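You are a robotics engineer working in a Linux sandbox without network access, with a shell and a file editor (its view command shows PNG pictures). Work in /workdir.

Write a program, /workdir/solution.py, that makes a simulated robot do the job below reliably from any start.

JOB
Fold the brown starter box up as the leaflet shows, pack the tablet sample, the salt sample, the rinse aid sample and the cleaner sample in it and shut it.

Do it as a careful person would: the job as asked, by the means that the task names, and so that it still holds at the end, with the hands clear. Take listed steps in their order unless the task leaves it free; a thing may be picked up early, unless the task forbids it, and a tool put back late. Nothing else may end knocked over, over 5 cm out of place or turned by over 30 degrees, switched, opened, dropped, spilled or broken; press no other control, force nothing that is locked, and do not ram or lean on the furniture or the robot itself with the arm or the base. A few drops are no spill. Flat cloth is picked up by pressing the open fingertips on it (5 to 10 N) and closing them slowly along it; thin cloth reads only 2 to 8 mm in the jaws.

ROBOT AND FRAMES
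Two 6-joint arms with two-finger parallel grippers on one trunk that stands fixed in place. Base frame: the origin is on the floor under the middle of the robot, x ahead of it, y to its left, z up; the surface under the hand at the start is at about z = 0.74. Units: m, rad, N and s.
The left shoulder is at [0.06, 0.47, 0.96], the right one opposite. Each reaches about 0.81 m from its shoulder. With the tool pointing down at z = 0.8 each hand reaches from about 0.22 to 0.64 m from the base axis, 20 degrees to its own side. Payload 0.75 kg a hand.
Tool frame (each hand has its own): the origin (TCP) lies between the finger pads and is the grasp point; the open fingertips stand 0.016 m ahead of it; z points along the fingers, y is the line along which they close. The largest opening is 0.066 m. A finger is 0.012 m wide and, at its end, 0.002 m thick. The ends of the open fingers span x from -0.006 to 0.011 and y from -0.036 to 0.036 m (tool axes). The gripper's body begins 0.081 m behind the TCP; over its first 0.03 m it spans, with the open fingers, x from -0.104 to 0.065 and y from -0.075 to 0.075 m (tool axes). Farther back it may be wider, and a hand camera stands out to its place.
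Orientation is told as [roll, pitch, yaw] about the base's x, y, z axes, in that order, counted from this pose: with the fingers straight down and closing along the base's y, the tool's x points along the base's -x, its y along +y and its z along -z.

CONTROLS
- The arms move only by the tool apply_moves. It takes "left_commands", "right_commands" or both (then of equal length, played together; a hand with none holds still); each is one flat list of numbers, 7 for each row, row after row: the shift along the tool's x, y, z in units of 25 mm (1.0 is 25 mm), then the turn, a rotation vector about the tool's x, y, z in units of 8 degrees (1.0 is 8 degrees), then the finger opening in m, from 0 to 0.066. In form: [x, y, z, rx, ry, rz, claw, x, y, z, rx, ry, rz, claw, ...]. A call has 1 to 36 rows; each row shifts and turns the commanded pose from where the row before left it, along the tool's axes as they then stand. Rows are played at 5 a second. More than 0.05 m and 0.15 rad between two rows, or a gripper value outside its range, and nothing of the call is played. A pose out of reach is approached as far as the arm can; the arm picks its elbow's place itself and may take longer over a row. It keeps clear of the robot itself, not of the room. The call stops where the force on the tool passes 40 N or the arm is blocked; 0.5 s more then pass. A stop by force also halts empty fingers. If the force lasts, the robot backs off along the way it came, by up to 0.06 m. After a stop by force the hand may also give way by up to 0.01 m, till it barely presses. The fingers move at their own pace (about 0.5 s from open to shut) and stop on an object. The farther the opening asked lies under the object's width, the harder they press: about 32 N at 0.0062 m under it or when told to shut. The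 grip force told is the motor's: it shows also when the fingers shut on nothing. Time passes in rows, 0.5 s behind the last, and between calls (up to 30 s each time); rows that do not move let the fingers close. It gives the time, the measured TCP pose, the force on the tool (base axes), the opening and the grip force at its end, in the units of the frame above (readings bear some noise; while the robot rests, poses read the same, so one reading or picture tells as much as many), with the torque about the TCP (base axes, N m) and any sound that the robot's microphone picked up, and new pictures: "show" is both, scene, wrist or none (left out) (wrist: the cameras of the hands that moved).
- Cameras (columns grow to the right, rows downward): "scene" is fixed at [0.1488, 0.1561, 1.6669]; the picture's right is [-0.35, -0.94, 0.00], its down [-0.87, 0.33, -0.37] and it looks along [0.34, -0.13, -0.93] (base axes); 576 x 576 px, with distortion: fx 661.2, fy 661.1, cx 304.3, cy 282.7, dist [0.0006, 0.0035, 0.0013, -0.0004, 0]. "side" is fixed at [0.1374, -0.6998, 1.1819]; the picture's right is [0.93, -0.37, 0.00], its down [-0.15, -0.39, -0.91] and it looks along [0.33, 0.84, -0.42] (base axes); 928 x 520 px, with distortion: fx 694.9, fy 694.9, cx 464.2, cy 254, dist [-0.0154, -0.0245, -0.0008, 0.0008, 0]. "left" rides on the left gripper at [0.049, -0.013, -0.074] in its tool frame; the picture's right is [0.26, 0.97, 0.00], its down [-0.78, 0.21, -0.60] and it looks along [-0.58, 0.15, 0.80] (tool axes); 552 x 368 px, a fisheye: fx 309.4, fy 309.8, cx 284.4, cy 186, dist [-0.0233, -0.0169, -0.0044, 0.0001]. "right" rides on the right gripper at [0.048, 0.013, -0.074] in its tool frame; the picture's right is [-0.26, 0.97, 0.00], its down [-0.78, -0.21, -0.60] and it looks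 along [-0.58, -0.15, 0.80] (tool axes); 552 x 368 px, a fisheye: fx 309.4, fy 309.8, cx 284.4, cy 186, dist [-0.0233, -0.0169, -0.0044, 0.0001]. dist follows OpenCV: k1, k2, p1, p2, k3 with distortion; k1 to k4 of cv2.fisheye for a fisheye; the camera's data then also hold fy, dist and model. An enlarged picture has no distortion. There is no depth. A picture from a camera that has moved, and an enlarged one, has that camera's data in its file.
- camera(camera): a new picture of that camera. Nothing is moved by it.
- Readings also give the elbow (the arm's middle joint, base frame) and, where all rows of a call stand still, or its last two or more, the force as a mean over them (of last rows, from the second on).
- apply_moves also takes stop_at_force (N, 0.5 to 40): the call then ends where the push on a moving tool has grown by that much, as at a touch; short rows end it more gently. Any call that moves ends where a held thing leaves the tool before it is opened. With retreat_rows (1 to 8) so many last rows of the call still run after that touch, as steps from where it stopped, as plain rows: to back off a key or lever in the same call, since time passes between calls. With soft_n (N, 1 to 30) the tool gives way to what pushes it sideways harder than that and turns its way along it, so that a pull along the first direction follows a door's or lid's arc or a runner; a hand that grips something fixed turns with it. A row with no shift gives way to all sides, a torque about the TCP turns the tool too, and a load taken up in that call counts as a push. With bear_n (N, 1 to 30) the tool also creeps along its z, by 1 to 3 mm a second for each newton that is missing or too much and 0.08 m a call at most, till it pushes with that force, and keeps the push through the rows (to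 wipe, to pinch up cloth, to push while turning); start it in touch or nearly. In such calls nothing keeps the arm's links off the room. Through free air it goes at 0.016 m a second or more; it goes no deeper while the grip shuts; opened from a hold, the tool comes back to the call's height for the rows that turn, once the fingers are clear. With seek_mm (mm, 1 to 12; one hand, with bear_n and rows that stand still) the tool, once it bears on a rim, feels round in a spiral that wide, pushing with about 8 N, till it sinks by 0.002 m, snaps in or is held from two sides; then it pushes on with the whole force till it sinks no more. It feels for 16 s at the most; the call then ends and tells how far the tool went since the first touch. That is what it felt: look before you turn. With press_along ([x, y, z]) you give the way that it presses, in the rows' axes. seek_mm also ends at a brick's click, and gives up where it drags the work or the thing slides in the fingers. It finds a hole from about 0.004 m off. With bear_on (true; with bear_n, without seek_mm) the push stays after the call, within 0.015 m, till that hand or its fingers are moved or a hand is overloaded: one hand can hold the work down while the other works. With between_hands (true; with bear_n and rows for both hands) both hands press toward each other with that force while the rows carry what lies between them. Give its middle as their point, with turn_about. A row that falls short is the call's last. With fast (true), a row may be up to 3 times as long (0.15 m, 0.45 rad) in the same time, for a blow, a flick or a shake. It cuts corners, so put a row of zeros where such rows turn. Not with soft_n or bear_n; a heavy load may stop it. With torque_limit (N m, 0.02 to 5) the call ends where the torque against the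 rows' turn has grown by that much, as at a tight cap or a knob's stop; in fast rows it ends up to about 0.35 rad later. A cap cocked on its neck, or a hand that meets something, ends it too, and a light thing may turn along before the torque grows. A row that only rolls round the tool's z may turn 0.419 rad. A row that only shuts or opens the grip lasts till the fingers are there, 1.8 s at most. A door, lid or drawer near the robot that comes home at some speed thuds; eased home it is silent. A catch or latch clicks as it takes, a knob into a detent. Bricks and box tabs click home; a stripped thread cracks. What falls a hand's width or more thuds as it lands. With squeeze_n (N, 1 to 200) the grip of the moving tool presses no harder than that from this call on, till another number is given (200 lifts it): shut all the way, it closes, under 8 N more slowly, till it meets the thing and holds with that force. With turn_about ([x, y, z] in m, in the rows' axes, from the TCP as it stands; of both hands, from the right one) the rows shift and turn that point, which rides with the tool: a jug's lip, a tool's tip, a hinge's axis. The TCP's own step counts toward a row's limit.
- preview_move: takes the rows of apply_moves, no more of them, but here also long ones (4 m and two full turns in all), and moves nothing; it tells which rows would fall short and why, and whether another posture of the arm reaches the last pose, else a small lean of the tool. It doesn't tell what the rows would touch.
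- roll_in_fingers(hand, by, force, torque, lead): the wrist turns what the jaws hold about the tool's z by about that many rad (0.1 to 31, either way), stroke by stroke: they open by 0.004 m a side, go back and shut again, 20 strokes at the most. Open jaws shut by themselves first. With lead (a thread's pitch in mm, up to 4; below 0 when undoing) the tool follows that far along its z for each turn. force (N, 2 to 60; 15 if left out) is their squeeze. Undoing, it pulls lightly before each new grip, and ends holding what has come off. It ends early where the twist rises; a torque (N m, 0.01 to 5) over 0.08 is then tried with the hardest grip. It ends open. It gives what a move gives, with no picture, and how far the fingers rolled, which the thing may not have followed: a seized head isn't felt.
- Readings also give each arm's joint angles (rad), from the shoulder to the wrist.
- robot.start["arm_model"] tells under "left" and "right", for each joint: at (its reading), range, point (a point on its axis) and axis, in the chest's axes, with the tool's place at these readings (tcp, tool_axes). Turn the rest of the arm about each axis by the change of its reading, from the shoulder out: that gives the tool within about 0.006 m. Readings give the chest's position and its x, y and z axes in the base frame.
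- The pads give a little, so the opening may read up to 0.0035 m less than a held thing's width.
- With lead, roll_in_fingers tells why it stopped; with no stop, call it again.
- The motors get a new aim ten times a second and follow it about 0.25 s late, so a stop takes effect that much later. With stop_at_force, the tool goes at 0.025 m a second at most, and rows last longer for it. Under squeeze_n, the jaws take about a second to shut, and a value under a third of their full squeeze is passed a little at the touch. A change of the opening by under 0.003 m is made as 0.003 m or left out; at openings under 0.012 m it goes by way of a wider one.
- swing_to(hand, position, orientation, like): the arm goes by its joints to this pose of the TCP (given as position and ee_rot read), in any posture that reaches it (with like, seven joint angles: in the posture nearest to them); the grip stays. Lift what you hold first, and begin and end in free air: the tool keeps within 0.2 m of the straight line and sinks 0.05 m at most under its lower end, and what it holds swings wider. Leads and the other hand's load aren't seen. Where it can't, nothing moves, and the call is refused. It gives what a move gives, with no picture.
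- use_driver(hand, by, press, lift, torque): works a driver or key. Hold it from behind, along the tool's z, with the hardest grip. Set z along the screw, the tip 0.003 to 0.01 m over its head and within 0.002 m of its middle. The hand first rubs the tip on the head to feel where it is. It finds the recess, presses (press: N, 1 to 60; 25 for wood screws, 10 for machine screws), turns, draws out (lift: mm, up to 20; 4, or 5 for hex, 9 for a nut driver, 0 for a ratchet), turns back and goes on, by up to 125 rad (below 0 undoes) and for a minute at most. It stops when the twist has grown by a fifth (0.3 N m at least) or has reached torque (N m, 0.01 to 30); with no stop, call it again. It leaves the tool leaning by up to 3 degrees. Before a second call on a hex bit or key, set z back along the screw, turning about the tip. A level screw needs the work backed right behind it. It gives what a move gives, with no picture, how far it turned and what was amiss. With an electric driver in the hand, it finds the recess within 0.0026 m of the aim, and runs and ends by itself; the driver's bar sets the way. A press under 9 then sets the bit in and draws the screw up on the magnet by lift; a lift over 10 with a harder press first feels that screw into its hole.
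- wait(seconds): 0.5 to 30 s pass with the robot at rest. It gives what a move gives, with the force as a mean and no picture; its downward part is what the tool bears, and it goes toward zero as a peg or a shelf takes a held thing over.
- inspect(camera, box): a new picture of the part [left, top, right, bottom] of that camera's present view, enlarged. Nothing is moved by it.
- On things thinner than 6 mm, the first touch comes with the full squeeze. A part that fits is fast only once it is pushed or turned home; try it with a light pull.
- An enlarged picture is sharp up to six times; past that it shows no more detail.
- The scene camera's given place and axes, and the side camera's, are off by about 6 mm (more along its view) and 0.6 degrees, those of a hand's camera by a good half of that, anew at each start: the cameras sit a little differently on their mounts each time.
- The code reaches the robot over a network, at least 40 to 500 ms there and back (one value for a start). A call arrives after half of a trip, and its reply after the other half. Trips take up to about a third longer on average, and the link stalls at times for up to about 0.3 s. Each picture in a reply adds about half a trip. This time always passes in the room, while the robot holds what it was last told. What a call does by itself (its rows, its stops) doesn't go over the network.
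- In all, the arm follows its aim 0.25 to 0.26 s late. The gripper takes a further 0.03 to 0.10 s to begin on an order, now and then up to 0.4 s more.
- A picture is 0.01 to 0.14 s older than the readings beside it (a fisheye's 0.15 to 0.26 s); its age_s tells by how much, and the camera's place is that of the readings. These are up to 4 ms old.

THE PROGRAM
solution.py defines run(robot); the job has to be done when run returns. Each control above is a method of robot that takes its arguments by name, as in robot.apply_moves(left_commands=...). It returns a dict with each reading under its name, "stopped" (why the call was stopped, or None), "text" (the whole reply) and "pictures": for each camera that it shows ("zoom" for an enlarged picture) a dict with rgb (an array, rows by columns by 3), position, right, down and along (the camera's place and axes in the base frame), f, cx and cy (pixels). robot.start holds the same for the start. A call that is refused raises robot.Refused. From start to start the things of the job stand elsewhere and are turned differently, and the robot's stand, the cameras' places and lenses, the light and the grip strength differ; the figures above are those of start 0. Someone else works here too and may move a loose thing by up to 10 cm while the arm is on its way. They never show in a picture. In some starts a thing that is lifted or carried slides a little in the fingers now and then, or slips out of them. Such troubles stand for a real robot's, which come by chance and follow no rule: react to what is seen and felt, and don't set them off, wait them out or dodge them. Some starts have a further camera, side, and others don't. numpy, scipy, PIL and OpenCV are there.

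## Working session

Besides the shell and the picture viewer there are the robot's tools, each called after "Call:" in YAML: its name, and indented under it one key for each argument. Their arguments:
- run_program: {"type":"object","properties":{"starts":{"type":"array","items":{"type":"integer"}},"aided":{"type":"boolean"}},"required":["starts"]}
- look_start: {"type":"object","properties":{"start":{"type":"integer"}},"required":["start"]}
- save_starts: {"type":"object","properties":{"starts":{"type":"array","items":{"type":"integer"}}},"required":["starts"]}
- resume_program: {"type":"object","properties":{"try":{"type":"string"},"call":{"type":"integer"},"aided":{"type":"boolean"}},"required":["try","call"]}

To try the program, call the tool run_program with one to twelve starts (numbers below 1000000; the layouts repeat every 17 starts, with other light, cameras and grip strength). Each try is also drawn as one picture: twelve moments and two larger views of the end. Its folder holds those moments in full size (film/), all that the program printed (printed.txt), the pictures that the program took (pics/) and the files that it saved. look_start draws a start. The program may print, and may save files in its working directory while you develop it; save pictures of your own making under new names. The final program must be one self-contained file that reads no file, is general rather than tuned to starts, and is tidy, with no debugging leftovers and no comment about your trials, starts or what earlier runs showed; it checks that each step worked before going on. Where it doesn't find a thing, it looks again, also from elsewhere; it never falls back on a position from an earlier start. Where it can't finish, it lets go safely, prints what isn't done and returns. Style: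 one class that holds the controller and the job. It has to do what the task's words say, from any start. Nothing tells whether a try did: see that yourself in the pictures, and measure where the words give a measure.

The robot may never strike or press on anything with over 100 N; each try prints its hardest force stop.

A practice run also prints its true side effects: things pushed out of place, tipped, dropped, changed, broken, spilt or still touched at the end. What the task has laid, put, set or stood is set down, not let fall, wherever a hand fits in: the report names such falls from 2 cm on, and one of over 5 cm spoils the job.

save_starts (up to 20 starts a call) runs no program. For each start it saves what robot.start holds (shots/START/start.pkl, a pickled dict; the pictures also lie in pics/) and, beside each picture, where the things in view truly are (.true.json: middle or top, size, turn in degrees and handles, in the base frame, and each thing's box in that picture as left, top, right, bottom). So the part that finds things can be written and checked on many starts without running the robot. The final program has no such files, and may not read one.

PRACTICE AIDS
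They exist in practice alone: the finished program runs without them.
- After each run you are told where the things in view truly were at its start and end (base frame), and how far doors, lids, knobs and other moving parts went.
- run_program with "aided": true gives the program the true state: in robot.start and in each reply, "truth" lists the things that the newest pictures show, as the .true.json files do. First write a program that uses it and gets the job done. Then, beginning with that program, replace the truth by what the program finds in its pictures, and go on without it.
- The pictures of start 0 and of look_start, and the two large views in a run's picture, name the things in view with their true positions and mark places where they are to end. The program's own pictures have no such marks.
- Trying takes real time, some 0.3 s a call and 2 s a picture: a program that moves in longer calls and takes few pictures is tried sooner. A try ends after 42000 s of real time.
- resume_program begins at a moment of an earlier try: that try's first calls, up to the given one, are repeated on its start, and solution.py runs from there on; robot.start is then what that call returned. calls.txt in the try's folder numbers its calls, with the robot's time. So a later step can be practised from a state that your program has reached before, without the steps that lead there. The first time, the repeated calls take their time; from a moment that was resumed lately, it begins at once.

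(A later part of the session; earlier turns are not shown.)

```bash
cd /workdir && ls && ls src exp dev && wc -l src/* exp/* dev/* && cat src/10_head.py src/20_arm.py
```

```text
dev
exp
pics
runs
shots
solution.py
src
start0
view
dev:
devlib.py
fits.pkl
kin.py
last.sh
lib0.py
lib1.py
mk.py
mont.py
off.py
rect.py
t.py
t2.py
t3.py
t4.py
vis.py

exp:
e1.py
e2.py
e3.py
e4.py
e5.py
e6.py
e7.py
lib_r.py

src:
10_head.py
20_arm.py
30_vision.py
     139 src/10_head.py
     195 src/20_arm.py
     347 src/30_vision.py
      26 exp/e1.py
      30 exp/e2.py
      29 exp/e3.py
      17 exp/e4.py
      17 exp/e5.py
      29 exp/e6.py
       7 exp/e7.py
      39 exp/lib_r.py
      82 dev/devlib.py
  988660 dev/fits.pkl
      27 dev/kin.py
       2 dev/last.sh
      38 dev/lib0.py
      19 dev/lib1.py
       9 dev/mk.py
      17 dev/mont.py
      16 dev/off.py
      29 dev/rect.py
      11 dev/t.py
      38 dev/t2.py
      35 dev/t3.py
      30 dev/t4.py
      72 dev/vis.py
  989960 total
"""Fold the starter box, pack the four samples and shut it."""
import cv2
import numpy as np
from scipy.spatial.transform import Rotation

MM = 0.001
DEG = np.pi / 180
TABLE = 0.74
HANDS = ("left", "right")
OTHER = {"left": "right", "right": "left"}
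SIDE = {"left": 1, "right": -1}
OPEN = 0.066

# Arm: link lengths, joint limits and the behaviour of the servos.
SHOULDER = {hand: np.array([0.06, 0.47 * SIDE[hand], 0.96]) for hand in HANDS}
UPPER_ARM = np.array([0.05955, 0.0, 0.3])
FOREARM = 0.3
WRIST = 0.1998
JOINT_LOW = np.array([-2.0, -1.2, 0.42, -1.9, 0.2, -2.9])
JOINT_HIGH = np.array([2.0, 1.17, 2.7, 1.9, 2.05, 2.9])
READ_SIGNS = {"left": np.array([-1, 1, 1, -1, 1, -1]), "right": np.ones(6)}
FRICTION_BAND = np.array([0.09, 0.78, 0.36, 0.14, 0.18, 0.14]) * DEG
SAG = np.array([0.0, 0.144, 0.13, 0.4, 0.4, 0.0]) * DEG
STIFFNESS = np.array([43.0, 130.0, 227.0, 10.4, 37.0, 10.4])
TOOL_DOWN = np.diag([-1.0, 1.0, -1.0])
FLANGE = np.array([[0.0, 0.0, 1.0], [0.0, 1.0, 0.0], [-1.0, 0.0, 0.0]])

# Hand, in tool axes (mm). A finger is given for the +y side of a shut hand.
FINGERTIP = np.array([2.6, 0.0, 16.5]) * MM
FINGER = np.array([
    [7.4, 0.5, 17.0], [-2.1, 0.5, 16.2], [7.4, 1.6, 17.0], [-2.1, 1.6, 16.2],
    [16.5, 5.0, -28], [15, 26, -28], [-19, 5, -28], [-19, 26, -28],
    [27, 6, -42], [27, 26, -42], [27, 7, -60], [27, 26, -60],
    [-33, 7, -64], [-33, 26, -64], [12, 7, -81], [12, 26, -81], [-26, 7, -81], [-26, 26, -81]]) * MM
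FINGER_OUTLINE = [((7.4, 1.6, 17.0), (12.0, 16.6, -10.0)), ((7.4, 0.6, 17.0), (-2.1, 0.5, 16.2)),
                  ((-2.1, 0.5, 16.2), (-13.5, 3.5, -13.8))]
HAND_BLOCKS = [((-30, -75, -109), (16, 75, -81)), ((-33, -40, -109), (30, 40, -100)),
               ((40, -27, -96), (66, 27, -70)), ((-104, -24, -158), (-52, 24, -104)),
               ((-55, -22, -150), (22, 22, -105)), ((-42, -32, -215), (22, 32, -145))]

# The blank, lying flat (mm): x across, y from the front wall to the lid, z up from the card's middle.
CARD = 3.0
PANELS = {
    "base": (None, None, None, [(-91.5, -71.5), (91.5, -71.5), (91.5, 71.5), (-91.5, 71.5)], ""),
    "front": ("base", (0, -71.5), (-1, 0), [(-91.5, -116.5), (91.5, -116.5), (91.5, -71.5), (-91.5, -71.5)], "13"),
    "top": ("front", (0, -116.5), (-1, 0), [(-88.5, -123.5), (88.5, -123.5), (88.5, -116.5), (-88.5, -116.5)], "13"),
    "inner": ("top", (0, -123.5), (-1, 0),
              [(-88.5, -123.5), (-85.5, -165.5), (-68, -165.5), (-65, -168.5), (-35, -168.5), (-32, -165.5),
               (32, -165.5), (35, -168.5), (65, -168.5), (68, -165.5), (85.5, -165.5), (88.5, -123.5)], "013579a"),
    "back": ("base", (0, 71.5), (1, 0), [(-91.5, 71.5), (91.5, 71.5), (91.5, 116.5), (-91.5, 116.5)], "13"),
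    "lid": ("back", (0, 116.5), (1, 0), [(-87, 116.5), (87, 116.5), (87, 249.5), (-87, 249.5)], ""),
    "flap": ("lid", (0, 249.5), (1, 0), [(-82, 249.5), (82, 249.5), (70, 286), (-70, 286)], "123"),
}
for sign, mark in ((1, "+"), (-1, "-")):
    for name, parent, pivot, axis, corners, cuts in (
            ("side", "base", (91.5, 0), (0, -1), [(91.5, -68), (136.5, -68), (136.5, 68), (91.5, 68)], "1"),
            ("ear", "side" + mark, (115, -68), (-1, 0),
             [(94, -68), (94, -126), (124.5, -126), (134.7, -105.5), (134.7, -68)], "0123"),
            ("rear", "side" + mark, (115, 68), (1, 0),
             [(135, 68), (135, 100.5), (124.5, 121), (94.3, 121), (94.3, 68)], "0123"),
            ("wing", "lid", (87, 183), (0, -1),
             [(87, 243), (87, 124), (95, 125.5), (103, 130.5), (110, 138), (117, 148.5), (124.5, 164), (124.5, 229)],
             "1234567")):
        PANELS[name + mark] = (parent, (sign * pivot[0], pivot[1]), (axis[0], sign * axis[1]),
                               [(sign * x, y) for x, y in corners], cuts)
FOLDS = [name for name in PANELS if name != "base"]

# Where each unknown sits in the vector that the pictures refine, and how well it is known beforehand.
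SLOTS = {"left": slice(0, 12), "right": slice(12, 24), "scene": slice(24, 30), "box": slice(30, 33)}
SLOTS.update({name: slice(33 + i, 34 + i) for i, name in enumerate(FOLDS)})
ARM_SPREAD = np.r_[np.array([1.2, 1.2, 1.2, 3, 2.5, 3]) * DEG, [4 * MM] * 3, [0.4 * DEG] * 3]
SPREAD = np.r_[ARM_SPREAD, ARM_SPREAD, [8 * MM] * 3, [0.7 * DEG] * 3, 0.05, 0.05, 0.3, [0.5] * len(FOLDS)]


def turn(vector):
    angle = np.sqrt(vector[0] ** 2 + vector[1] ** 2 + vector[2] ** 2)
    if angle < 1e-12:
        return np.eye(3)
    x, y, z = np.asarray(vector) / angle
    cross = np.array([[0, -z, y], [z, 0, -x], [-y, x, 0]])
    return np.eye(3) + np.sin(angle) * cross + (1 - np.cos(angle)) * cross @ cross


def turn_vector(matrix):
    return Rotation.from_matrix(matrix).as_rotvec()


def about_x(angle):
    c, s = np.cos(angle), np.sin(angle)
    return np.array([[1, 0, 0], [0, c, -s], [0, s, c]])


def about_y(angle):
    c, s = np.cos(angle), np.sin(angle)
    return np.array([[c, 0, s], [0, 1, 0], [-s, 0, c]])


def about_z(angle):
    c, s = np.cos(angle), np.sin(angle)
    return np.array([[c, -s, 0], [s, c, 0], [0, 0, 1]])


def unit(vector):
    vector = np.asarray(vector, float)
    return vector / (np.linalg.norm(vector, axis=-1, keepdims=True) + 1e-12)


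def wrap(angle):
    return (angle + np.pi) % (2 * np.pi) - np.pi


def attitude(heading, tilt, roll=0.0):
    """Tool axes for fingers that lean by tilt toward heading and are rolled about themselves (degrees)."""
    return about_z(heading * DEG) @ about_y(-tilt * DEG) @ TOOL_DOWN @ about_z(roll * DEG)


class Setback(Exception):
    """A step did not come out as it should."""


class StarterBoxJob:
    def __init__(self, robot):
        self.robot = robot
        self.reply = robot.start
        self.scene_camera = robot.start["pictures"]["scene"]
        self.estimate = np.zeros(len(SPREAD))
        self.sent = {hand: self.read_pose(hand) for hand in HANDS}
        self.aim = {hand: self.read_joints(hand) for hand in HANDS}
        self.heading = {hand: np.zeros(6) for hand in HANDS}
        self.trim = {hand: np.zeros(6) for hand in HANDS}
        self.push = {hand: np.zeros(3) for hand in HANDS}
        self.width = {hand: OPEN for hand in HANDS}
        self.mount = {}
        for hand in HANDS:
            place, axes = self.given_camera(robot.start["pictures"][hand])
            tcp, tool = self.read_pose(hand)
            self.mount[hand] = tool.T @ (place - tcp), tool.T @ axes
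        self.edges = self.cut_edges()

    # ------------------------------------------------------------------ arm model

    @staticmethod
    def chain(hand, q):
        """TCP, tool axes, elbow and wrist for six joint angles."""
        axes = about_z(q[0]) @ about_y(q[1])
        elbow = SHOULDER[hand] + axes @ UPPER_ARM
        axes = axes @ about_y(q[2] - np.pi / 2)
        wrist = elbow + FOREARM * axes[:, 0]
        axes = axes @ about_x(q[3]) @ about_y(q[4]) @ about_x(q[5])
        return wrist + WRIST * axes[:, 0], axes @ FLANGE, elbow, wrist

    @staticmethod
    def solve(hand, tcp, tool):
        """Joint angles for a tool pose; the arm is stretched toward a pose that is out of reach."""
        reach = tcp - WRIST * tool[:, 2] - SHOULDER[hand]
        upper, lean = np.linalg.norm(UPPER_ARM), np.arctan2(UPPER_ARM[2], UPPER_ARM[0])
        span = min(np.linalg.norm(reach), upper + FOREARM - 1e-6)
        rise = np.arctan2(reach[2], np.hypot(reach[0], reach[1]))
        rise += np.arccos((upper ** 2 + span ** 2 - FOREARM ** 2) / (2 * upper * span))
        bend = np.arccos((upper ** 2 + FOREARM ** 2 - span ** 2) / (2 * upper * FOREARM))
        q = [np.arctan2(reach[1], reach[0]), lean - rise, 1.5 * np.pi - bend - lean]
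        rest = (about_z(q[0]) @ about_y(q[1] + q[2] - np.pi / 2)).T @ tool @ FLANGE.T
        return np.array(q + [np.arctan2(rest[1, 0], -rest[2, 0]), np.arccos(np.clip(rest[0, 0], -1, 1)),
                             np.arctan2(rest[0, 1], rest[0, 2])])

    def joint_axes(self, hand, q):
        """The direction of each joint's axis and a point on it."""
        _, tool, elbow, wrist = self.chain(hand, q)
        level = about_z(q[0])[:, 1]
        forearm = unit(wrist - elbow)
        directions = np.array([[0, 0, 1], level, level, forearm, turn(forearm * q[3]) @ level, tool[:, 2]])
        return directions, np.array([SHOULDER[hand], SHOULDER[hand], elbow, wrist, wrist, wrist])

    def tip_jacobian(self, hand, q):
        tcp, tool, _, _ = self.chain(hand, q)
        directions, points = self.joint_axes(hand, q)
        return np.cross(directions, tcp + tool @ FINGERTIP - points).T

    def weight_torque(self, hand, q):
        tcp, tool, elbow, wrist = self.chain(hand, q)
        directions, points = self.joint_axes(hand, q)
        torque = np.zeros(6)
        for mass, centre, joints in ((0.8, 0.75 * elbow + 0.25 * SHOULDER[hand], 2), (0.75, (elbow + wrist) / 2, 3),
                                     (0.1, wrist, 3), (0.75, tcp + tool @ [-0.01, 0, -0.11], 6)):
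            torque[:joints] -= 9.81 * mass * np.cross(directions, centre - points)[:joints, 2]
        return torque

    def read_pose(self, hand):
        angles = self.reply[hand + "_ee_rot"]
        return np.array(self.reply[hand + "_position"]), Rotation.from_euler("xyz", angles).as_matrix() @ TOOL_DOWN

    def read_joints(self, hand):
        return self.solve(hand, *self.read_pose(hand))

    def joints(self, hand):
        """The true joint angles: the readings with the calibrated offsets."""
        return self.read_joints(hand) + self.estimate[SLOTS[hand]][:6]

    def tip(self, hand, finger=0, q=None, width=None):
        """Where the middle of the fingertips is (finger 0), or the tip of the finger on the -y or +y side."""
        tcp, tool, _, _ = self.chain(hand, self.joints(hand) if q is None else q)
        width = self.reply[hand + "_width"] if width is None else width
        return tcp + tool @ (FINGERTIP + [0, finger * width / 2, 0])

    def posture(self, hand, point, tool, finger=0, width=0.0):
        """Joint angles that put a fingertip at a point."""
        return self.solve(hand, point - tool @ (FINGERTIP + [0, finger * width / 2, 0]), tool)

    @staticmethod
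    def in_range(q):
        return bool(np.all(q > JOINT_LOW) and np.all(q < JOINT_HIGH))

    def hand_parts(self, width):
        """The hand as convex parts in tool axes: the two fingers first."""
        parts = [(FINGER + [0, width / 2, 0]) * [1, side, 1] for side in (-1, 1)]
        for low, high in HAND_BLOCKS:
            parts.append(np.array(np.meshgrid(*zip(low, high))).reshape(3, -1).T * MM)
        return parts

    def arm_parts(self, hand, q, width):
        tcp, tool, elbow, wrist = self.chain(hand, q)
        parts = [tcp + part @ tool.T for part in self.hand_parts(width)]
        corners = np.vstack([np.eye(3), -np.eye(3)]) * 0.042
        for a, b in ((wrist, elbow), (elbow, SHOULDER[hand])):
            parts.append(np.vstack([a + corners, b + corners]))
        return parts

    # ------------------------------------------------------------------ motion

    def command_pose(self, hand, q, push):
        """The pose to ask for, so that the soft joints end up at q and press with the force push."""
        step = q - self.aim[hand]
        self.heading[hand] = np.clip(self.heading[hand] + step / (0.04 * DEG), -1, 1)
        self.aim[hand], self.push[hand] = q, push
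        lead = FRICTION_BAND * self.heading[hand] - SAG * self.weight_torque(hand, q) + self.trim[hand]
        lead += self.tip_jacobian(hand, q).T @ push / STIFFNESS
        return self.chain(hand, q - self.estimate[SLOTS[hand]][:6] + lead)[:2]

    def play(self, tracks, **options):
        """Play rows of (joints, opening, push) for one hand or both; tell whether all were played."""
        count = max(len(track) for track in tracks.values())
        batch = {hand: [] for hand in tracks}
        for index in range(count):
            goals = {}
            for hand, track in tracks.items():
                q, self.width[hand], push = track[min(index, len(track) - 1)]
                goals[hand] = self.command_pose(hand, q, push)
            pieces = 1 + int(max(max(np.linalg.norm(goal[0] - self.sent[hand][0]) / 0.048,
                                     np.linalg.norm(turn_vector(self.sent[hand][1].T @ goal[1])) / 0.145)
                                 for hand, goal in goals.items()))
            for hand, (place, axes) in goals.items():
                shift = (place - self.sent[hand][0]) / pieces
                swing = turn_vector(self.sent[hand][1].T @ axes) / pieces
                for piece in range(pieces):
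                    before = self.sent[hand][1] @ turn(swing * piece)
                    batch[hand].append([*(before.T @ shift / 0.025), *(swing / (8 * DEG)), self.width[hand]])
                self.sent[hand] = place, axes
        total = len(next(iter(batch.values())))
        size = -(-total // -(-total // 36))
        for first in range(0, total, size):
            commands = {hand + "_commands": [float(v) for row in rows[first:first + size] for v in row]
                        for hand, rows in batch.items()}
            self.reply = self.robot.apply_moves(**commands, **options)
            if self.reply["stopped"] or "out of reach" in self.reply["text"]:
                for hand in tracks:
                    self.start_afresh(hand)
                return False
        return True

    def start_afresh(self, hand):
        """After a stop, the robot holds the hand where it has got to."""
        q = self.read_joints(hand)
        self.sent[hand] = self.chain(hand, q - SAG * self.weight_torque(hand, q))[:2]
        self.aim[hand] = self.joints(hand)
        self.heading[hand], self.trim[hand], self.push[hand] = np.zeros(6), np.zeros(6), np.zeros(3)

    def swing(self, hand, q):
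        """Go to a posture straight through joint space."""
        self.trim[hand] = np.zeros(6)
        place, axes = self.command_pose(hand, q, np.zeros(3))
        angles = Rotation.from_matrix(axes @ TOOL_DOWN).as_euler("xyz")
        self.reply = self.robot.swing_to(hand=hand, position=place.tolist(), orientation=angles.tolist(),
                                         like=np.insert(q * READ_SIGNS[hand], 2, 0.0).tolist())
        self.sent[hand] = place, axes

    def set_width(self, hand, width, **options):
        if width != self.width[hand]:
            self.play({hand: [(self.aim[hand], width, self.push[hand])]}, **options)

    def line_track(self, hand, stops, step=0.01, finger=0, start=None):
        """Rows along which a fingertip runs straight from stop to stop: (point, tool axes, opening, push)."""
        q, width, push = start or (self.aim[hand], self.width[hand], self.push[hand])
        here, tool = self.tip(hand, finger, q, width), self.chain(hand, q)[1]
        track = []
        for point, axes, opening, force in stops:
            swing = turn_vector(tool.T @ axes)
            count = 1 + int(max(np.linalg.norm(point - here) / step, np.linalg.norm(swing) / min(0.13, 12 * step),
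                                abs(opening - width) / (2 * step) if finger else 0))
            for share in np.linspace(0, 1, count + 1)[1:]:
                gap = width + (opening - width) * share if finger else opening
                q = self.posture(hand, here + (point - here) * share, tool @ turn(swing * share), finger, gap)
                track.append((q, gap, push + (np.asarray(force, float) - push) * share))
            here, tool, width, push = point, axes, opening, np.asarray(force, float)
        return track

    def glide(self, hand, point, tool=None, width=None, push=(0, 0, 0), step=0.01, finger=0, **options):
        tool = self.chain(hand, self.aim[hand])[1] if tool is None else tool
        width = self.width[hand] if width is None else width
        track = self.line_track(hand, [(np.asarray(point, float), tool, width, push)], step, finger)
        return self.play({hand: track}, **options)

    def settle(self, hand, tolerance=0.8 * MM, tries=3):
        """In free air, work off what the servos still miss of the aim."""
        for _ in range(tries):
            if np.linalg.norm(self.tip(hand) - self.tip(hand, q=self.aim[hand])) < tolerance:
                return
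            miss = self.aim[hand] - self.joints(hand)
            moving = np.abs(miss) > np.array([0.04, 0.04, 0.05, 0.25, 0.1, 0.5]) * DEG
            turned = moving & (miss * self.heading[hand] <= 0)
            self.heading[hand] = np.where(moving, np.sign(miss), self.heading[hand])
            self.trim[hand] = self.trim[hand] + np.where(moving, np.where(turned, 0.5, 0.9) * miss, 0)
            self.play({hand: [(self.aim[hand], self.width[hand], self.push[hand])]})

    def parked(self, hand):
        return self.posture(hand, np.array([0.30, 0.43 * SIDE[hand], 0.95]), attitude(-20 * SIDE[hand], 5))

    def felt(self, hand):
        """The force that the fingertip exerts, from how far the soft joints give way."""
        q = self.read_joints(hand)
        give = self.solve(hand, *self.sent[hand]) - q + SAG * self.weight_torque(hand, q)
        weights = 1 / (FRICTION_BAND + 0.05 * DEG)
        slope = self.tip_jacobian(hand, q).T / STIFFNESS[:, None]
        return np.linalg.lstsq(slope * weights[:, None], give * weights, rcond=None)[0]
```

```bash
cd /workdir && cat src/30_vision.py
```

```text
    # ------------------------------------------------------------------ cameras

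    @staticmethod
    def given_camera(picture):
        left, _, right = np.linalg.svd(np.stack([picture["right"], picture["down"], picture["along"]], 1))
        return np.array(picture["position"], float), left @ right

    @staticmethod
    def lens(picture, points):
        """Pixels of points given in the camera's axes."""
        x, y, z = points[..., 0], points[..., 1], points[..., 2]
        if picture.get("model") == "fisheye":
            radius = np.hypot(x, y) + 1e-12
            angle = np.minimum(np.arctan2(radius, z), 1.4)
            scale = angle * np.polyval(np.r_[picture["dist"][::-1], 1], angle ** 2) / radius
            a, b = x * scale, y * scale
        else:
            a, b = x / z, y / z
            if picture.get("model") == "radial":
                k1, k2, p1, p2, k3 = picture["dist"]
                r2 = a * a + b * b
                scale = 1 + r2 * (k1 + r2 * (k2 + r2 * k3))
                a, b = (a * scale + 2 * p1 * a * b + p2 * (r2 + 2 * a * a),
                        b * scale + p1 * (r2 + 2 * b * b) + 2 * p2 * a * b)
        return np.stack([picture["cx"] + picture["f"] * a, picture["cy"] + picture.get("fy", picture["f"]) * b], -1)

    def wrist_mount(self, hand, estimate):
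        place, axes = self.mount[hand]
        values = estimate[SLOTS[hand]]
        return place + values[6:9], turn(values[9:12]) @ axes

    def camera_pose(self, view, estimate=None):
        estimate = self.estimate if estimate is None else estimate
        name = view["camera"]
        values = estimate[SLOTS[name]]
        if name == "scene":
            place, axes = self.given_camera(self.scene_camera)
            return place + values[:3], turn(values[3:]) @ axes
        tcp, tool, _, _ = self.chain(name, view["joints"][name] + values[:6])
        place, axes = self.wrist_mount(name, estimate)
        return tcp + tool @ place, tool @ axes

    def project(self, view, points, estimate=None):
        place, axes = self.camera_pose(view, estimate)
        return self.lens(view, (points - place) @ axes)

    def as_view(self, camera, picture):
        """A picture together with the arms' readings, and the maps that edges are sought in."""
        view = dict(picture, camera=camera)
        view["joints"] = {hand: self.read_joints(hand) for hand in HANDS}
        view["widths"] = {hand: self.reply[hand + "_width"] for hand in HANDS}
        colour = cv2.GaussianBlur(np.asarray(picture["rgb"], np.float32), (0, 0), 0.7)
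        view["brown"] = (colour[..., 0] - colour[..., 2]) / (colour.sum(-1) + 60)
        view["light"] = np.log(colour.mean(-1) + 12)
        return view

    def look(self, camera, point=None, size=None):
        """A new view; of the scene camera, with a point, enlarged to the square of that size around it."""
        if point is None:
            return self.as_view(camera, self.robot.camera(camera=camera)["pictures"][camera])
        whole = dict(self.scene_camera, camera="scene")
        height, width = whole["rgb"].shape[:2]
        u, v = self.project(whole, np.asarray(point))
        half = min(size / 2 * whole["f"] / np.linalg.norm(point - whole["position"]), min(width, height) / 2)
        u, v = np.clip(u, half, width - half), np.clip(v, half, height - half)
        box = [int(u - half), int(v - half), int(u + half), int(v + half)]
        return self.as_view("scene", self.robot.inspect(camera="scene", box=box)["pictures"]["zoom"])

    @staticmethod
    def sample(image, pixels):
        pixels = pixels.astype(np.float32)
        return cv2.remap(image, pixels[..., 0], pixels[..., 1], cv2.INTER_LINEAR, borderMode=cv2.BORDER_REPLICATE)

    def hidden_by_arms(self, view):
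        """The pixels that the robot's own arms may cover."""
        mask = np.zeros(view["brown"].shape, np.uint8)
        place, axes = self.camera_pose(view)
        for hand in HANDS:
            q = view["joints"][hand] + self.estimate[SLOTS[hand]][:6]
            parts = self.arm_parts(hand, q, view["widths"][hand])
            if hand == view["camera"]:
                parts = [piece for finger in parts[:2] for piece in (finger[:8], finger[4:])]
            for part in parts:
                local = (np.vstack([part, ((part[:, None] + part) / 2).reshape(-1, 3)]) - place) @ axes
                local = local[local[:, 2] > 0.004]
                if len(local) > 2:
                    pixels = np.clip(self.lens(view, local), -4000, 4000).astype(np.int32)
                    cv2.fillConvexPoly(mask, cv2.convexHull(pixels), 1)
        mask = cv2.dilate(mask, np.ones((7, 7), np.uint8))
        mask[:3], mask[-3:], mask[:, :3], mask[:, -3:] = 1, 1, 1, 1
        if view.get("model") == "fisheye":
            v, u = np.indices(mask.shape)
            mask[np.hypot(u - view["cx"], v - view["cy"]) > 0.95 * view["f"]] = 1
        return mask.astype(np.float32)

    # ------------------------------------------------------------------ the box as a model

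    @staticmethod
    def cut_edges():
        """Points along the cut edges of each panel, with their outward directions."""
        edges = {}
        for name, (_, _, _, corners, cuts) in PANELS.items():
            corners = np.array(corners, float)
            points, normals = [], []
            for cut in cuts:
                a, b = corners[int(cut, 16)], corners[(int(cut, 16) + 1) % len(corners)]
                normal = unit([b[1] - a[1], a[0] - b[0], 0])
                normal *= np.sign(normal[:2] @ ((a + b) / 2 - corners.mean(0)))
                count = max(1, int(np.linalg.norm(b - a) / 4))
                for share in (np.arange(count) + 0.5) / count:
                    points.append([*(a + (b - a) * share), 0])
                    normals.append(normal)
            if points:
                edges[name] = np.array(points) * MM, np.array(normals)
        return edges

    def panel_frames(self, estimate=None):
        """For each panel, the shift and the turn that take its flat coordinates into the room."""
        estimate = self.estimate if estimate is None else estimate
        x, y, yaw = estimate[SLOTS["box"]]
        frames = {"base": (np.array([x, y, TABLE + CARD * MM / 2]), about_z(yaw))}
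        for name in FOLDS:
            parent, pivot, axis, _, _ = PANELS[name]
            pivot = np.array([*pivot, 0]) * MM
            fold = turn(np.array([*axis, 0]) * estimate[SLOTS[name]][0])
            shift, axes = frames[parent]
            frames[name] = shift + axes @ (pivot - fold @ pivot), axes @ fold
        return frames

    def on_box(self, x, y, z):
        """A point given in mm in the box's axes, z counted from the table."""
        place = self.estimate[SLOTS["box"]]
        return np.array([place[0], place[1], TABLE]) + about_z(place[2]) @ np.array([x, y, z]) * MM

    def in_box(self, point):
        place = self.estimate[SLOTS["box"]]
        return (point - [place[0], place[1], TABLE]) @ about_z(place[2]) / MM

    def yaw(self):
        return self.estimate[SLOTS["box"]][2]

    def covered(self, points, eye, frames, skip):
        """Which points lie behind a panel as seen from eye."""
        hidden = np.zeros(len(points), bool)
        for name, (shift, axes) in frames.items():
            if name == skip:
                continue
            local, origin = (points - shift) @ axes / MM, (eye - shift) @ axes / MM
            behind = local[:, 2] * np.sign(origin[2]) < 0
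            share = origin[2] / np.where(behind, origin[2] - local[:, 2], 1)
            hit = origin[:2] + (local[:, :2] - origin[:2]) * share[:, None]
            hull = cv2.convexHull(np.array(PANELS[name][3], np.float32))[:, 0]
            along = unit(np.roll(hull, -1, 0) - hull)
            offset = hit[:, None] - hull
            inside = (along[:, 0] * offset[..., 1] - along[:, 1] * offset[..., 0]).min(1) > -2
            hidden |= behind & inside
        return hidden

    def seek_steps(self, view, pixels, normals, reach, image, least, mask=None):
        """Along each normal, the strongest drop of the image within reach; tells where and whether found."""
        steps = np.arange(-reach - 3, reach + 3.1, 0.5)
        line = pixels[:, None] + normals[:, None] * steps[:, None]
        profile = self.sample(image, line)
        drop = cv2.GaussianBlur(profile[:, :-4] - profile[:, 4:], (5, 1), 1.0)
        if mask is not None:
            blocked = self.sample(mask, line)
            drop[blocked[:, :-4] + blocked[:, 4:] > 0] = 0
        peak = np.zeros(drop.shape, bool)
        peak[:, 1:-1] = (drop[:, 1:-1] >= drop[:, :-2]) & (drop[:, 1:-1] > drop[:, 2:])
        best = np.argmax(drop * peak / (1 + (steps[2:-2] / reach) ** 2), 1).clip(1, drop.shape[1] - 2)
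        a, b, c = (drop[np.arange(len(best)), best + k] for k in (-1, 0, 1))
        offset = steps[best + 2] + 0.25 * np.clip((a - c) / np.minimum(a + c - 2 * b, -1e-9), -1, 1)
        return pixels + normals * offset[:, None], b > least

    def image_normals(self, view, local, along, outward):
        """Pixels of edge points in the camera's axes, and the outward normals of the edges in the picture."""
        pixels = self.lens(view, local)
        tangent = unit(self.lens(view, local + along * 1e-4) - pixels)
        normals = np.stack([tangent[:, 1], -tangent[:, 0]], 1)
        side = ((self.lens(view, local + outward * 1e-4) - pixels) * normals).sum(1)
        return pixels, normals * np.sign(side)[:, None], np.abs(side) / 0.1

    def match_card(self, view, reach):
        """Pair the visible cut edges of the model with edges in the picture."""
        eye, camera = self.camera_pose(view)
        frames = self.panel_frames()
        mask = self.hidden_by_arms(view)
        names, flat, world, along, outward = [], [], [], [], []
        for name, (points, normals) in self.edges.items():
            shift, axes = frames[name]
            face = np.sign((eye - shift) @ axes[:, 2]) * CARD * MM / 2
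            points = points + [0, 0, face]
            spots = shift + points @ axes.T
            free = ~self.covered(spots, eye, frames, name)
            beyond = spots + normals @ axes.T * 4 * MM + unit(spots - eye) * 0.3
            free &= ~self.covered(beyond, eye, frames, name)
            names += [name] * free.sum()
            flat.append(points[free])
            world.append(spots[free])
            outward.append(normals[free] @ axes.T)
            along.append(np.cross(axes[:, 2], outward[-1]))
        names, flat = np.array(names), np.vstack(flat)
        local = (np.vstack(world) - eye) @ camera
        pixels, normals, scale = self.image_normals(view, local, np.vstack(along) @ camera, np.vstack(outward) @ camera)
        seen = (local[:, 2] > 0.02) & (self.sample(mask, pixels[None])[0] == 0)
        if not seen.any():
            return None
        targets, found = self.seek_steps(view, pixels[seen], normals[seen], reach, view["brown"], 0.025, mask)
        names, flat = names[seen], flat[seen]
        groups = [(name, np.flatnonzero(names == name)) for name in np.unique(names)]

        def misses(estimate):
            spots, placed = np.empty_like(flat), self.panel_frames(estimate)
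            for name, rows in groups:
                spots[rows] = placed[name][0] + flat[rows] @ placed[name][1].T
            return ((self.project(view, spots, estimate) - targets) * normals[seen]).sum(1)

        return dict(misses=misses, found=found, names=names, targets=targets, weight=1.0, view=view)

    def match_fingers(self, view, reach):
        """Pair the outlines of a hand's own fingertips with the picture: this ties its camera to them."""
        hand = view["camera"]
        points, along = [], []
        for side in (-1, 1):
            for a, b in np.array(FINGER_OUTLINE) * MM:
                for share in np.linspace(0.15, 0.9, 6):
                    points.append((a + (b - a) * share + [0, view["widths"][hand] / 2, 0]) * [1, side, 1])
                    along.append(unit(b - a) * [1, side, 1])
        points, along = np.array(points), np.array(along)
        place, axes = self.wrist_mount(hand, self.estimate)
        inside = np.array([1.0, 36.5, 5.0]) * MM * np.c_[np.ones(36), np.sign(points[:, 1]), np.ones(36)]
        pixels, normals, _ = self.image_normals(view, (points - place) @ axes, along @ axes, (points - inside) @ axes)
        targets, found = self.seek_steps(view, pixels, normals, min(reach, 25), -view["light"], 0.15)

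        def misses(estimate):
            place, axes = self.wrist_mount(hand, estimate)
            return ((self.lens(view, (points - place) @ axes) - targets) * normals).sum(1)

        return dict(misses=misses, found=found, names=np.array(["finger"] * 36), targets=targets, weight=0.5, view=view)

    def refine(self, views, free, reaches, prior=None, spread=None, fingers=False):
        """Move the free unknowns till the model's edges lie on those in the views; returns the last pairing."""
        index = np.arange(len(SPREAD))
        columns = np.concatenate([index[SLOTS[name]] for name in free])
        prior = self.estimate.copy() if prior is None else prior
        spread = SPREAD if spread is None else spread
        matches = []
        for reach in reaches:
            matches = [self.match_card(view, reach) for view in views]
            if fingers:
                matches += [self.match_fingers(view, reach) for view in views if view["camera"] in free[:2]
                            and view["camera"] != "scene"]
            matches = [match for match in matches if match and match["found"].any()]
            scale = max(0.7, reach / 6)
            for match in matches:
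                base = match["misses"](self.estimate)
                idle = np.concatenate([index[SLOTS[name]] for name in ("left", "right", "scene")
                                       if name != match["view"]["camera"]])
                match["slope"] = np.stack([base * 0 if column in idle else
                                           (match["misses"](self.estimate + 1e-5 * (index == column)) - base) / 1e-5
                                           for column in columns], 1)
            for _ in range(4):
                normal = np.diag(spread[columns] ** -2.0)
                pull = (self.estimate - prior)[columns] * spread[columns] ** -2.0
                for match in matches:
                    misses = match["misses"](self.estimate)
                    weights = match["weight"] * match["found"] / (1 + (misses / scale) ** 2) / (3 * scale) ** 2
                    normal += match["slope"].T @ (match["slope"] * weights[:, None])
                    pull += match["slope"].T @ (weights * misses)
                self.estimate[columns] -= np.linalg.solve(normal, pull)
        for match in matches:
            match["good"] = match["found"] & (np.abs(match["misses"](self.estimate)) < 1.5)
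        return matches

    @staticmethod
    def agreement(matches):
        """The share of the model's visible edge points that the pictures bear out."""
        return sum(match["good"].sum() for match in matches) / max(30, sum(len(match["good"]) for match in matches))

    def table_map(self, view, image, height, cell, x_range=(0.12, 0.86), y_range=(-0.55, 0.55)):
        """An image redrawn as a map of the level at that height above the table: rows along x, columns along y."""
        x, y = np.meshgrid(np.arange(*x_range, cell), np.arange(*y_range, cell), indexing="ij")
        pixels = self.project(view, np.stack([x, y, np.full_like(x, TABLE + height)], -1))
        inside = ((pixels > 0) & (pixels < np.array(image.shape[1::-1]) - 1)).all(-1)
        return self.sample(image, pixels), inside, x, y

    def spot_blank(self, view):
        """Search the whole table for the outline of the flat blank."""
        cell = 0.004
        brown, inside, x, y = self.table_map(view, view["brown"], 0.0, cell, (0.0, 0.86), (-0.7, 0.7))
        inside &= self.table_map(view, self.hidden_by_arms(view), 0.0, cell, (0.0, 0.86), (-0.7, 0.7))[0] == 0
        low, high = np.percentile(brown[inside & (x > 0.3) & (x < 0.65) & (np.abs(y) < 0.22)], (15, 85))
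        card = (np.clip((brown - (low + high) / 2) / (high - low) * 4, -1, 1) * (inside & (x > 0.22))).astype(np.float32)
        best = (-np.inf,)
        for yaw in np.arange(0, 360, 3) * DEG:
            shape = np.zeros((131, 131), np.uint8)
            for _, _, _, corners, _ in PANELS.values():
                corners = (np.array(corners) - [0, 59]) @ about_z(yaw)[:2, :2].T * MM / cell + 65
                cv2.fillPoly(shape, [np.round(corners[:, ::-1] * 8).astype(np.int32)], 1, shift=3)
            pattern = 2.0 * shape - cv2.dilate(shape, np.ones((9, 9), np.uint8))
            pattern -= 0.7 * cv2.erode(shape, np.ones((9, 9), np.uint8))
            score = cv2.filter2D(card, -1, pattern.astype(np.float32), borderType=cv2.BORDER_CONSTANT)
            at = np.unravel_index(score.argmax(), score.shape)
            best = max(best, (score[at], *(np.array([x[at], y[at]]) - about_z(yaw)[:2, 1] * 0.059), wrap(yaw)))
        self.estimate[SLOTS["box"]] = best[1:]
        return self.agreement(self.refine([view], ["box"], (10, 6, 4, 3)))

    def survey_postures(self, hand):
        """Postures that show the blank to a hand's camera while they exercise every joint."""
        side, middle = SIDE[hand], self.on_box(0, 50, 0)
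        for heading, tilt, roll, distance in ((50, 8, -110, 0.17), (95, 35, -130, 0.13), (50, 42, -70, 0.13),
                                              (5, 35, -10, 0.13), (50, 0, -10, 0.10), (100, 35, -20, 0.16),
                                              (50, 40, 40, 0.19), (5, 30, 100, 0.12), (50, 8, 100, 0.18),
                                              (95, 30, 70, 0.12)):
            tool = attitude(-side * heading, tilt, -side * roll)
            point = middle - tool[:, 2] * distance
            point[0] = max(point[0], 0.29)
            point[2] = max(point[2], TABLE + 0.11)
            for _ in range(20):
                q = self.posture(hand, point, tool)
                if self.in_range(q) and q[2] > 0.6:
                    yield q
                    break
                point = point + unit((SHOULDER[hand] - point) * [0.3, 1, 0]) * 0.012

    def calibrate(self):
        """Find the blank, and from views of it the true joint angles and the true places of the cameras."""
        for hand in HANDS:
            self.swing(hand, self.parked(hand))
        self.spot_blank(self.look("scene"))
        views = [self.look("scene", self.on_box(0, 59, 0), 0.56)]
        for hand in HANDS:
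            for q in self.survey_postures(hand):
                self.swing(hand, q)
                self.reply = self.robot.wait(seconds=0.5)
                views.append(self.look(hand))
            self.swing(hand, self.parked(hand))
        return self.fit_survey(views)

    def fit_survey(self, views):
        prior = np.zeros(len(SPREAD))
        prior[SLOTS["box"]] = self.estimate[SLOTS["box"]]
        matches = self.refine(views, ["left", "right", "scene", "box"], (60, 45, 30, 18, 10, 6, 4, 3), prior, fingers=True)
        for hand in HANDS:
            self.aim[hand] = self.aim[hand] + self.estimate[SLOTS[hand]][:6]
        return matches
```

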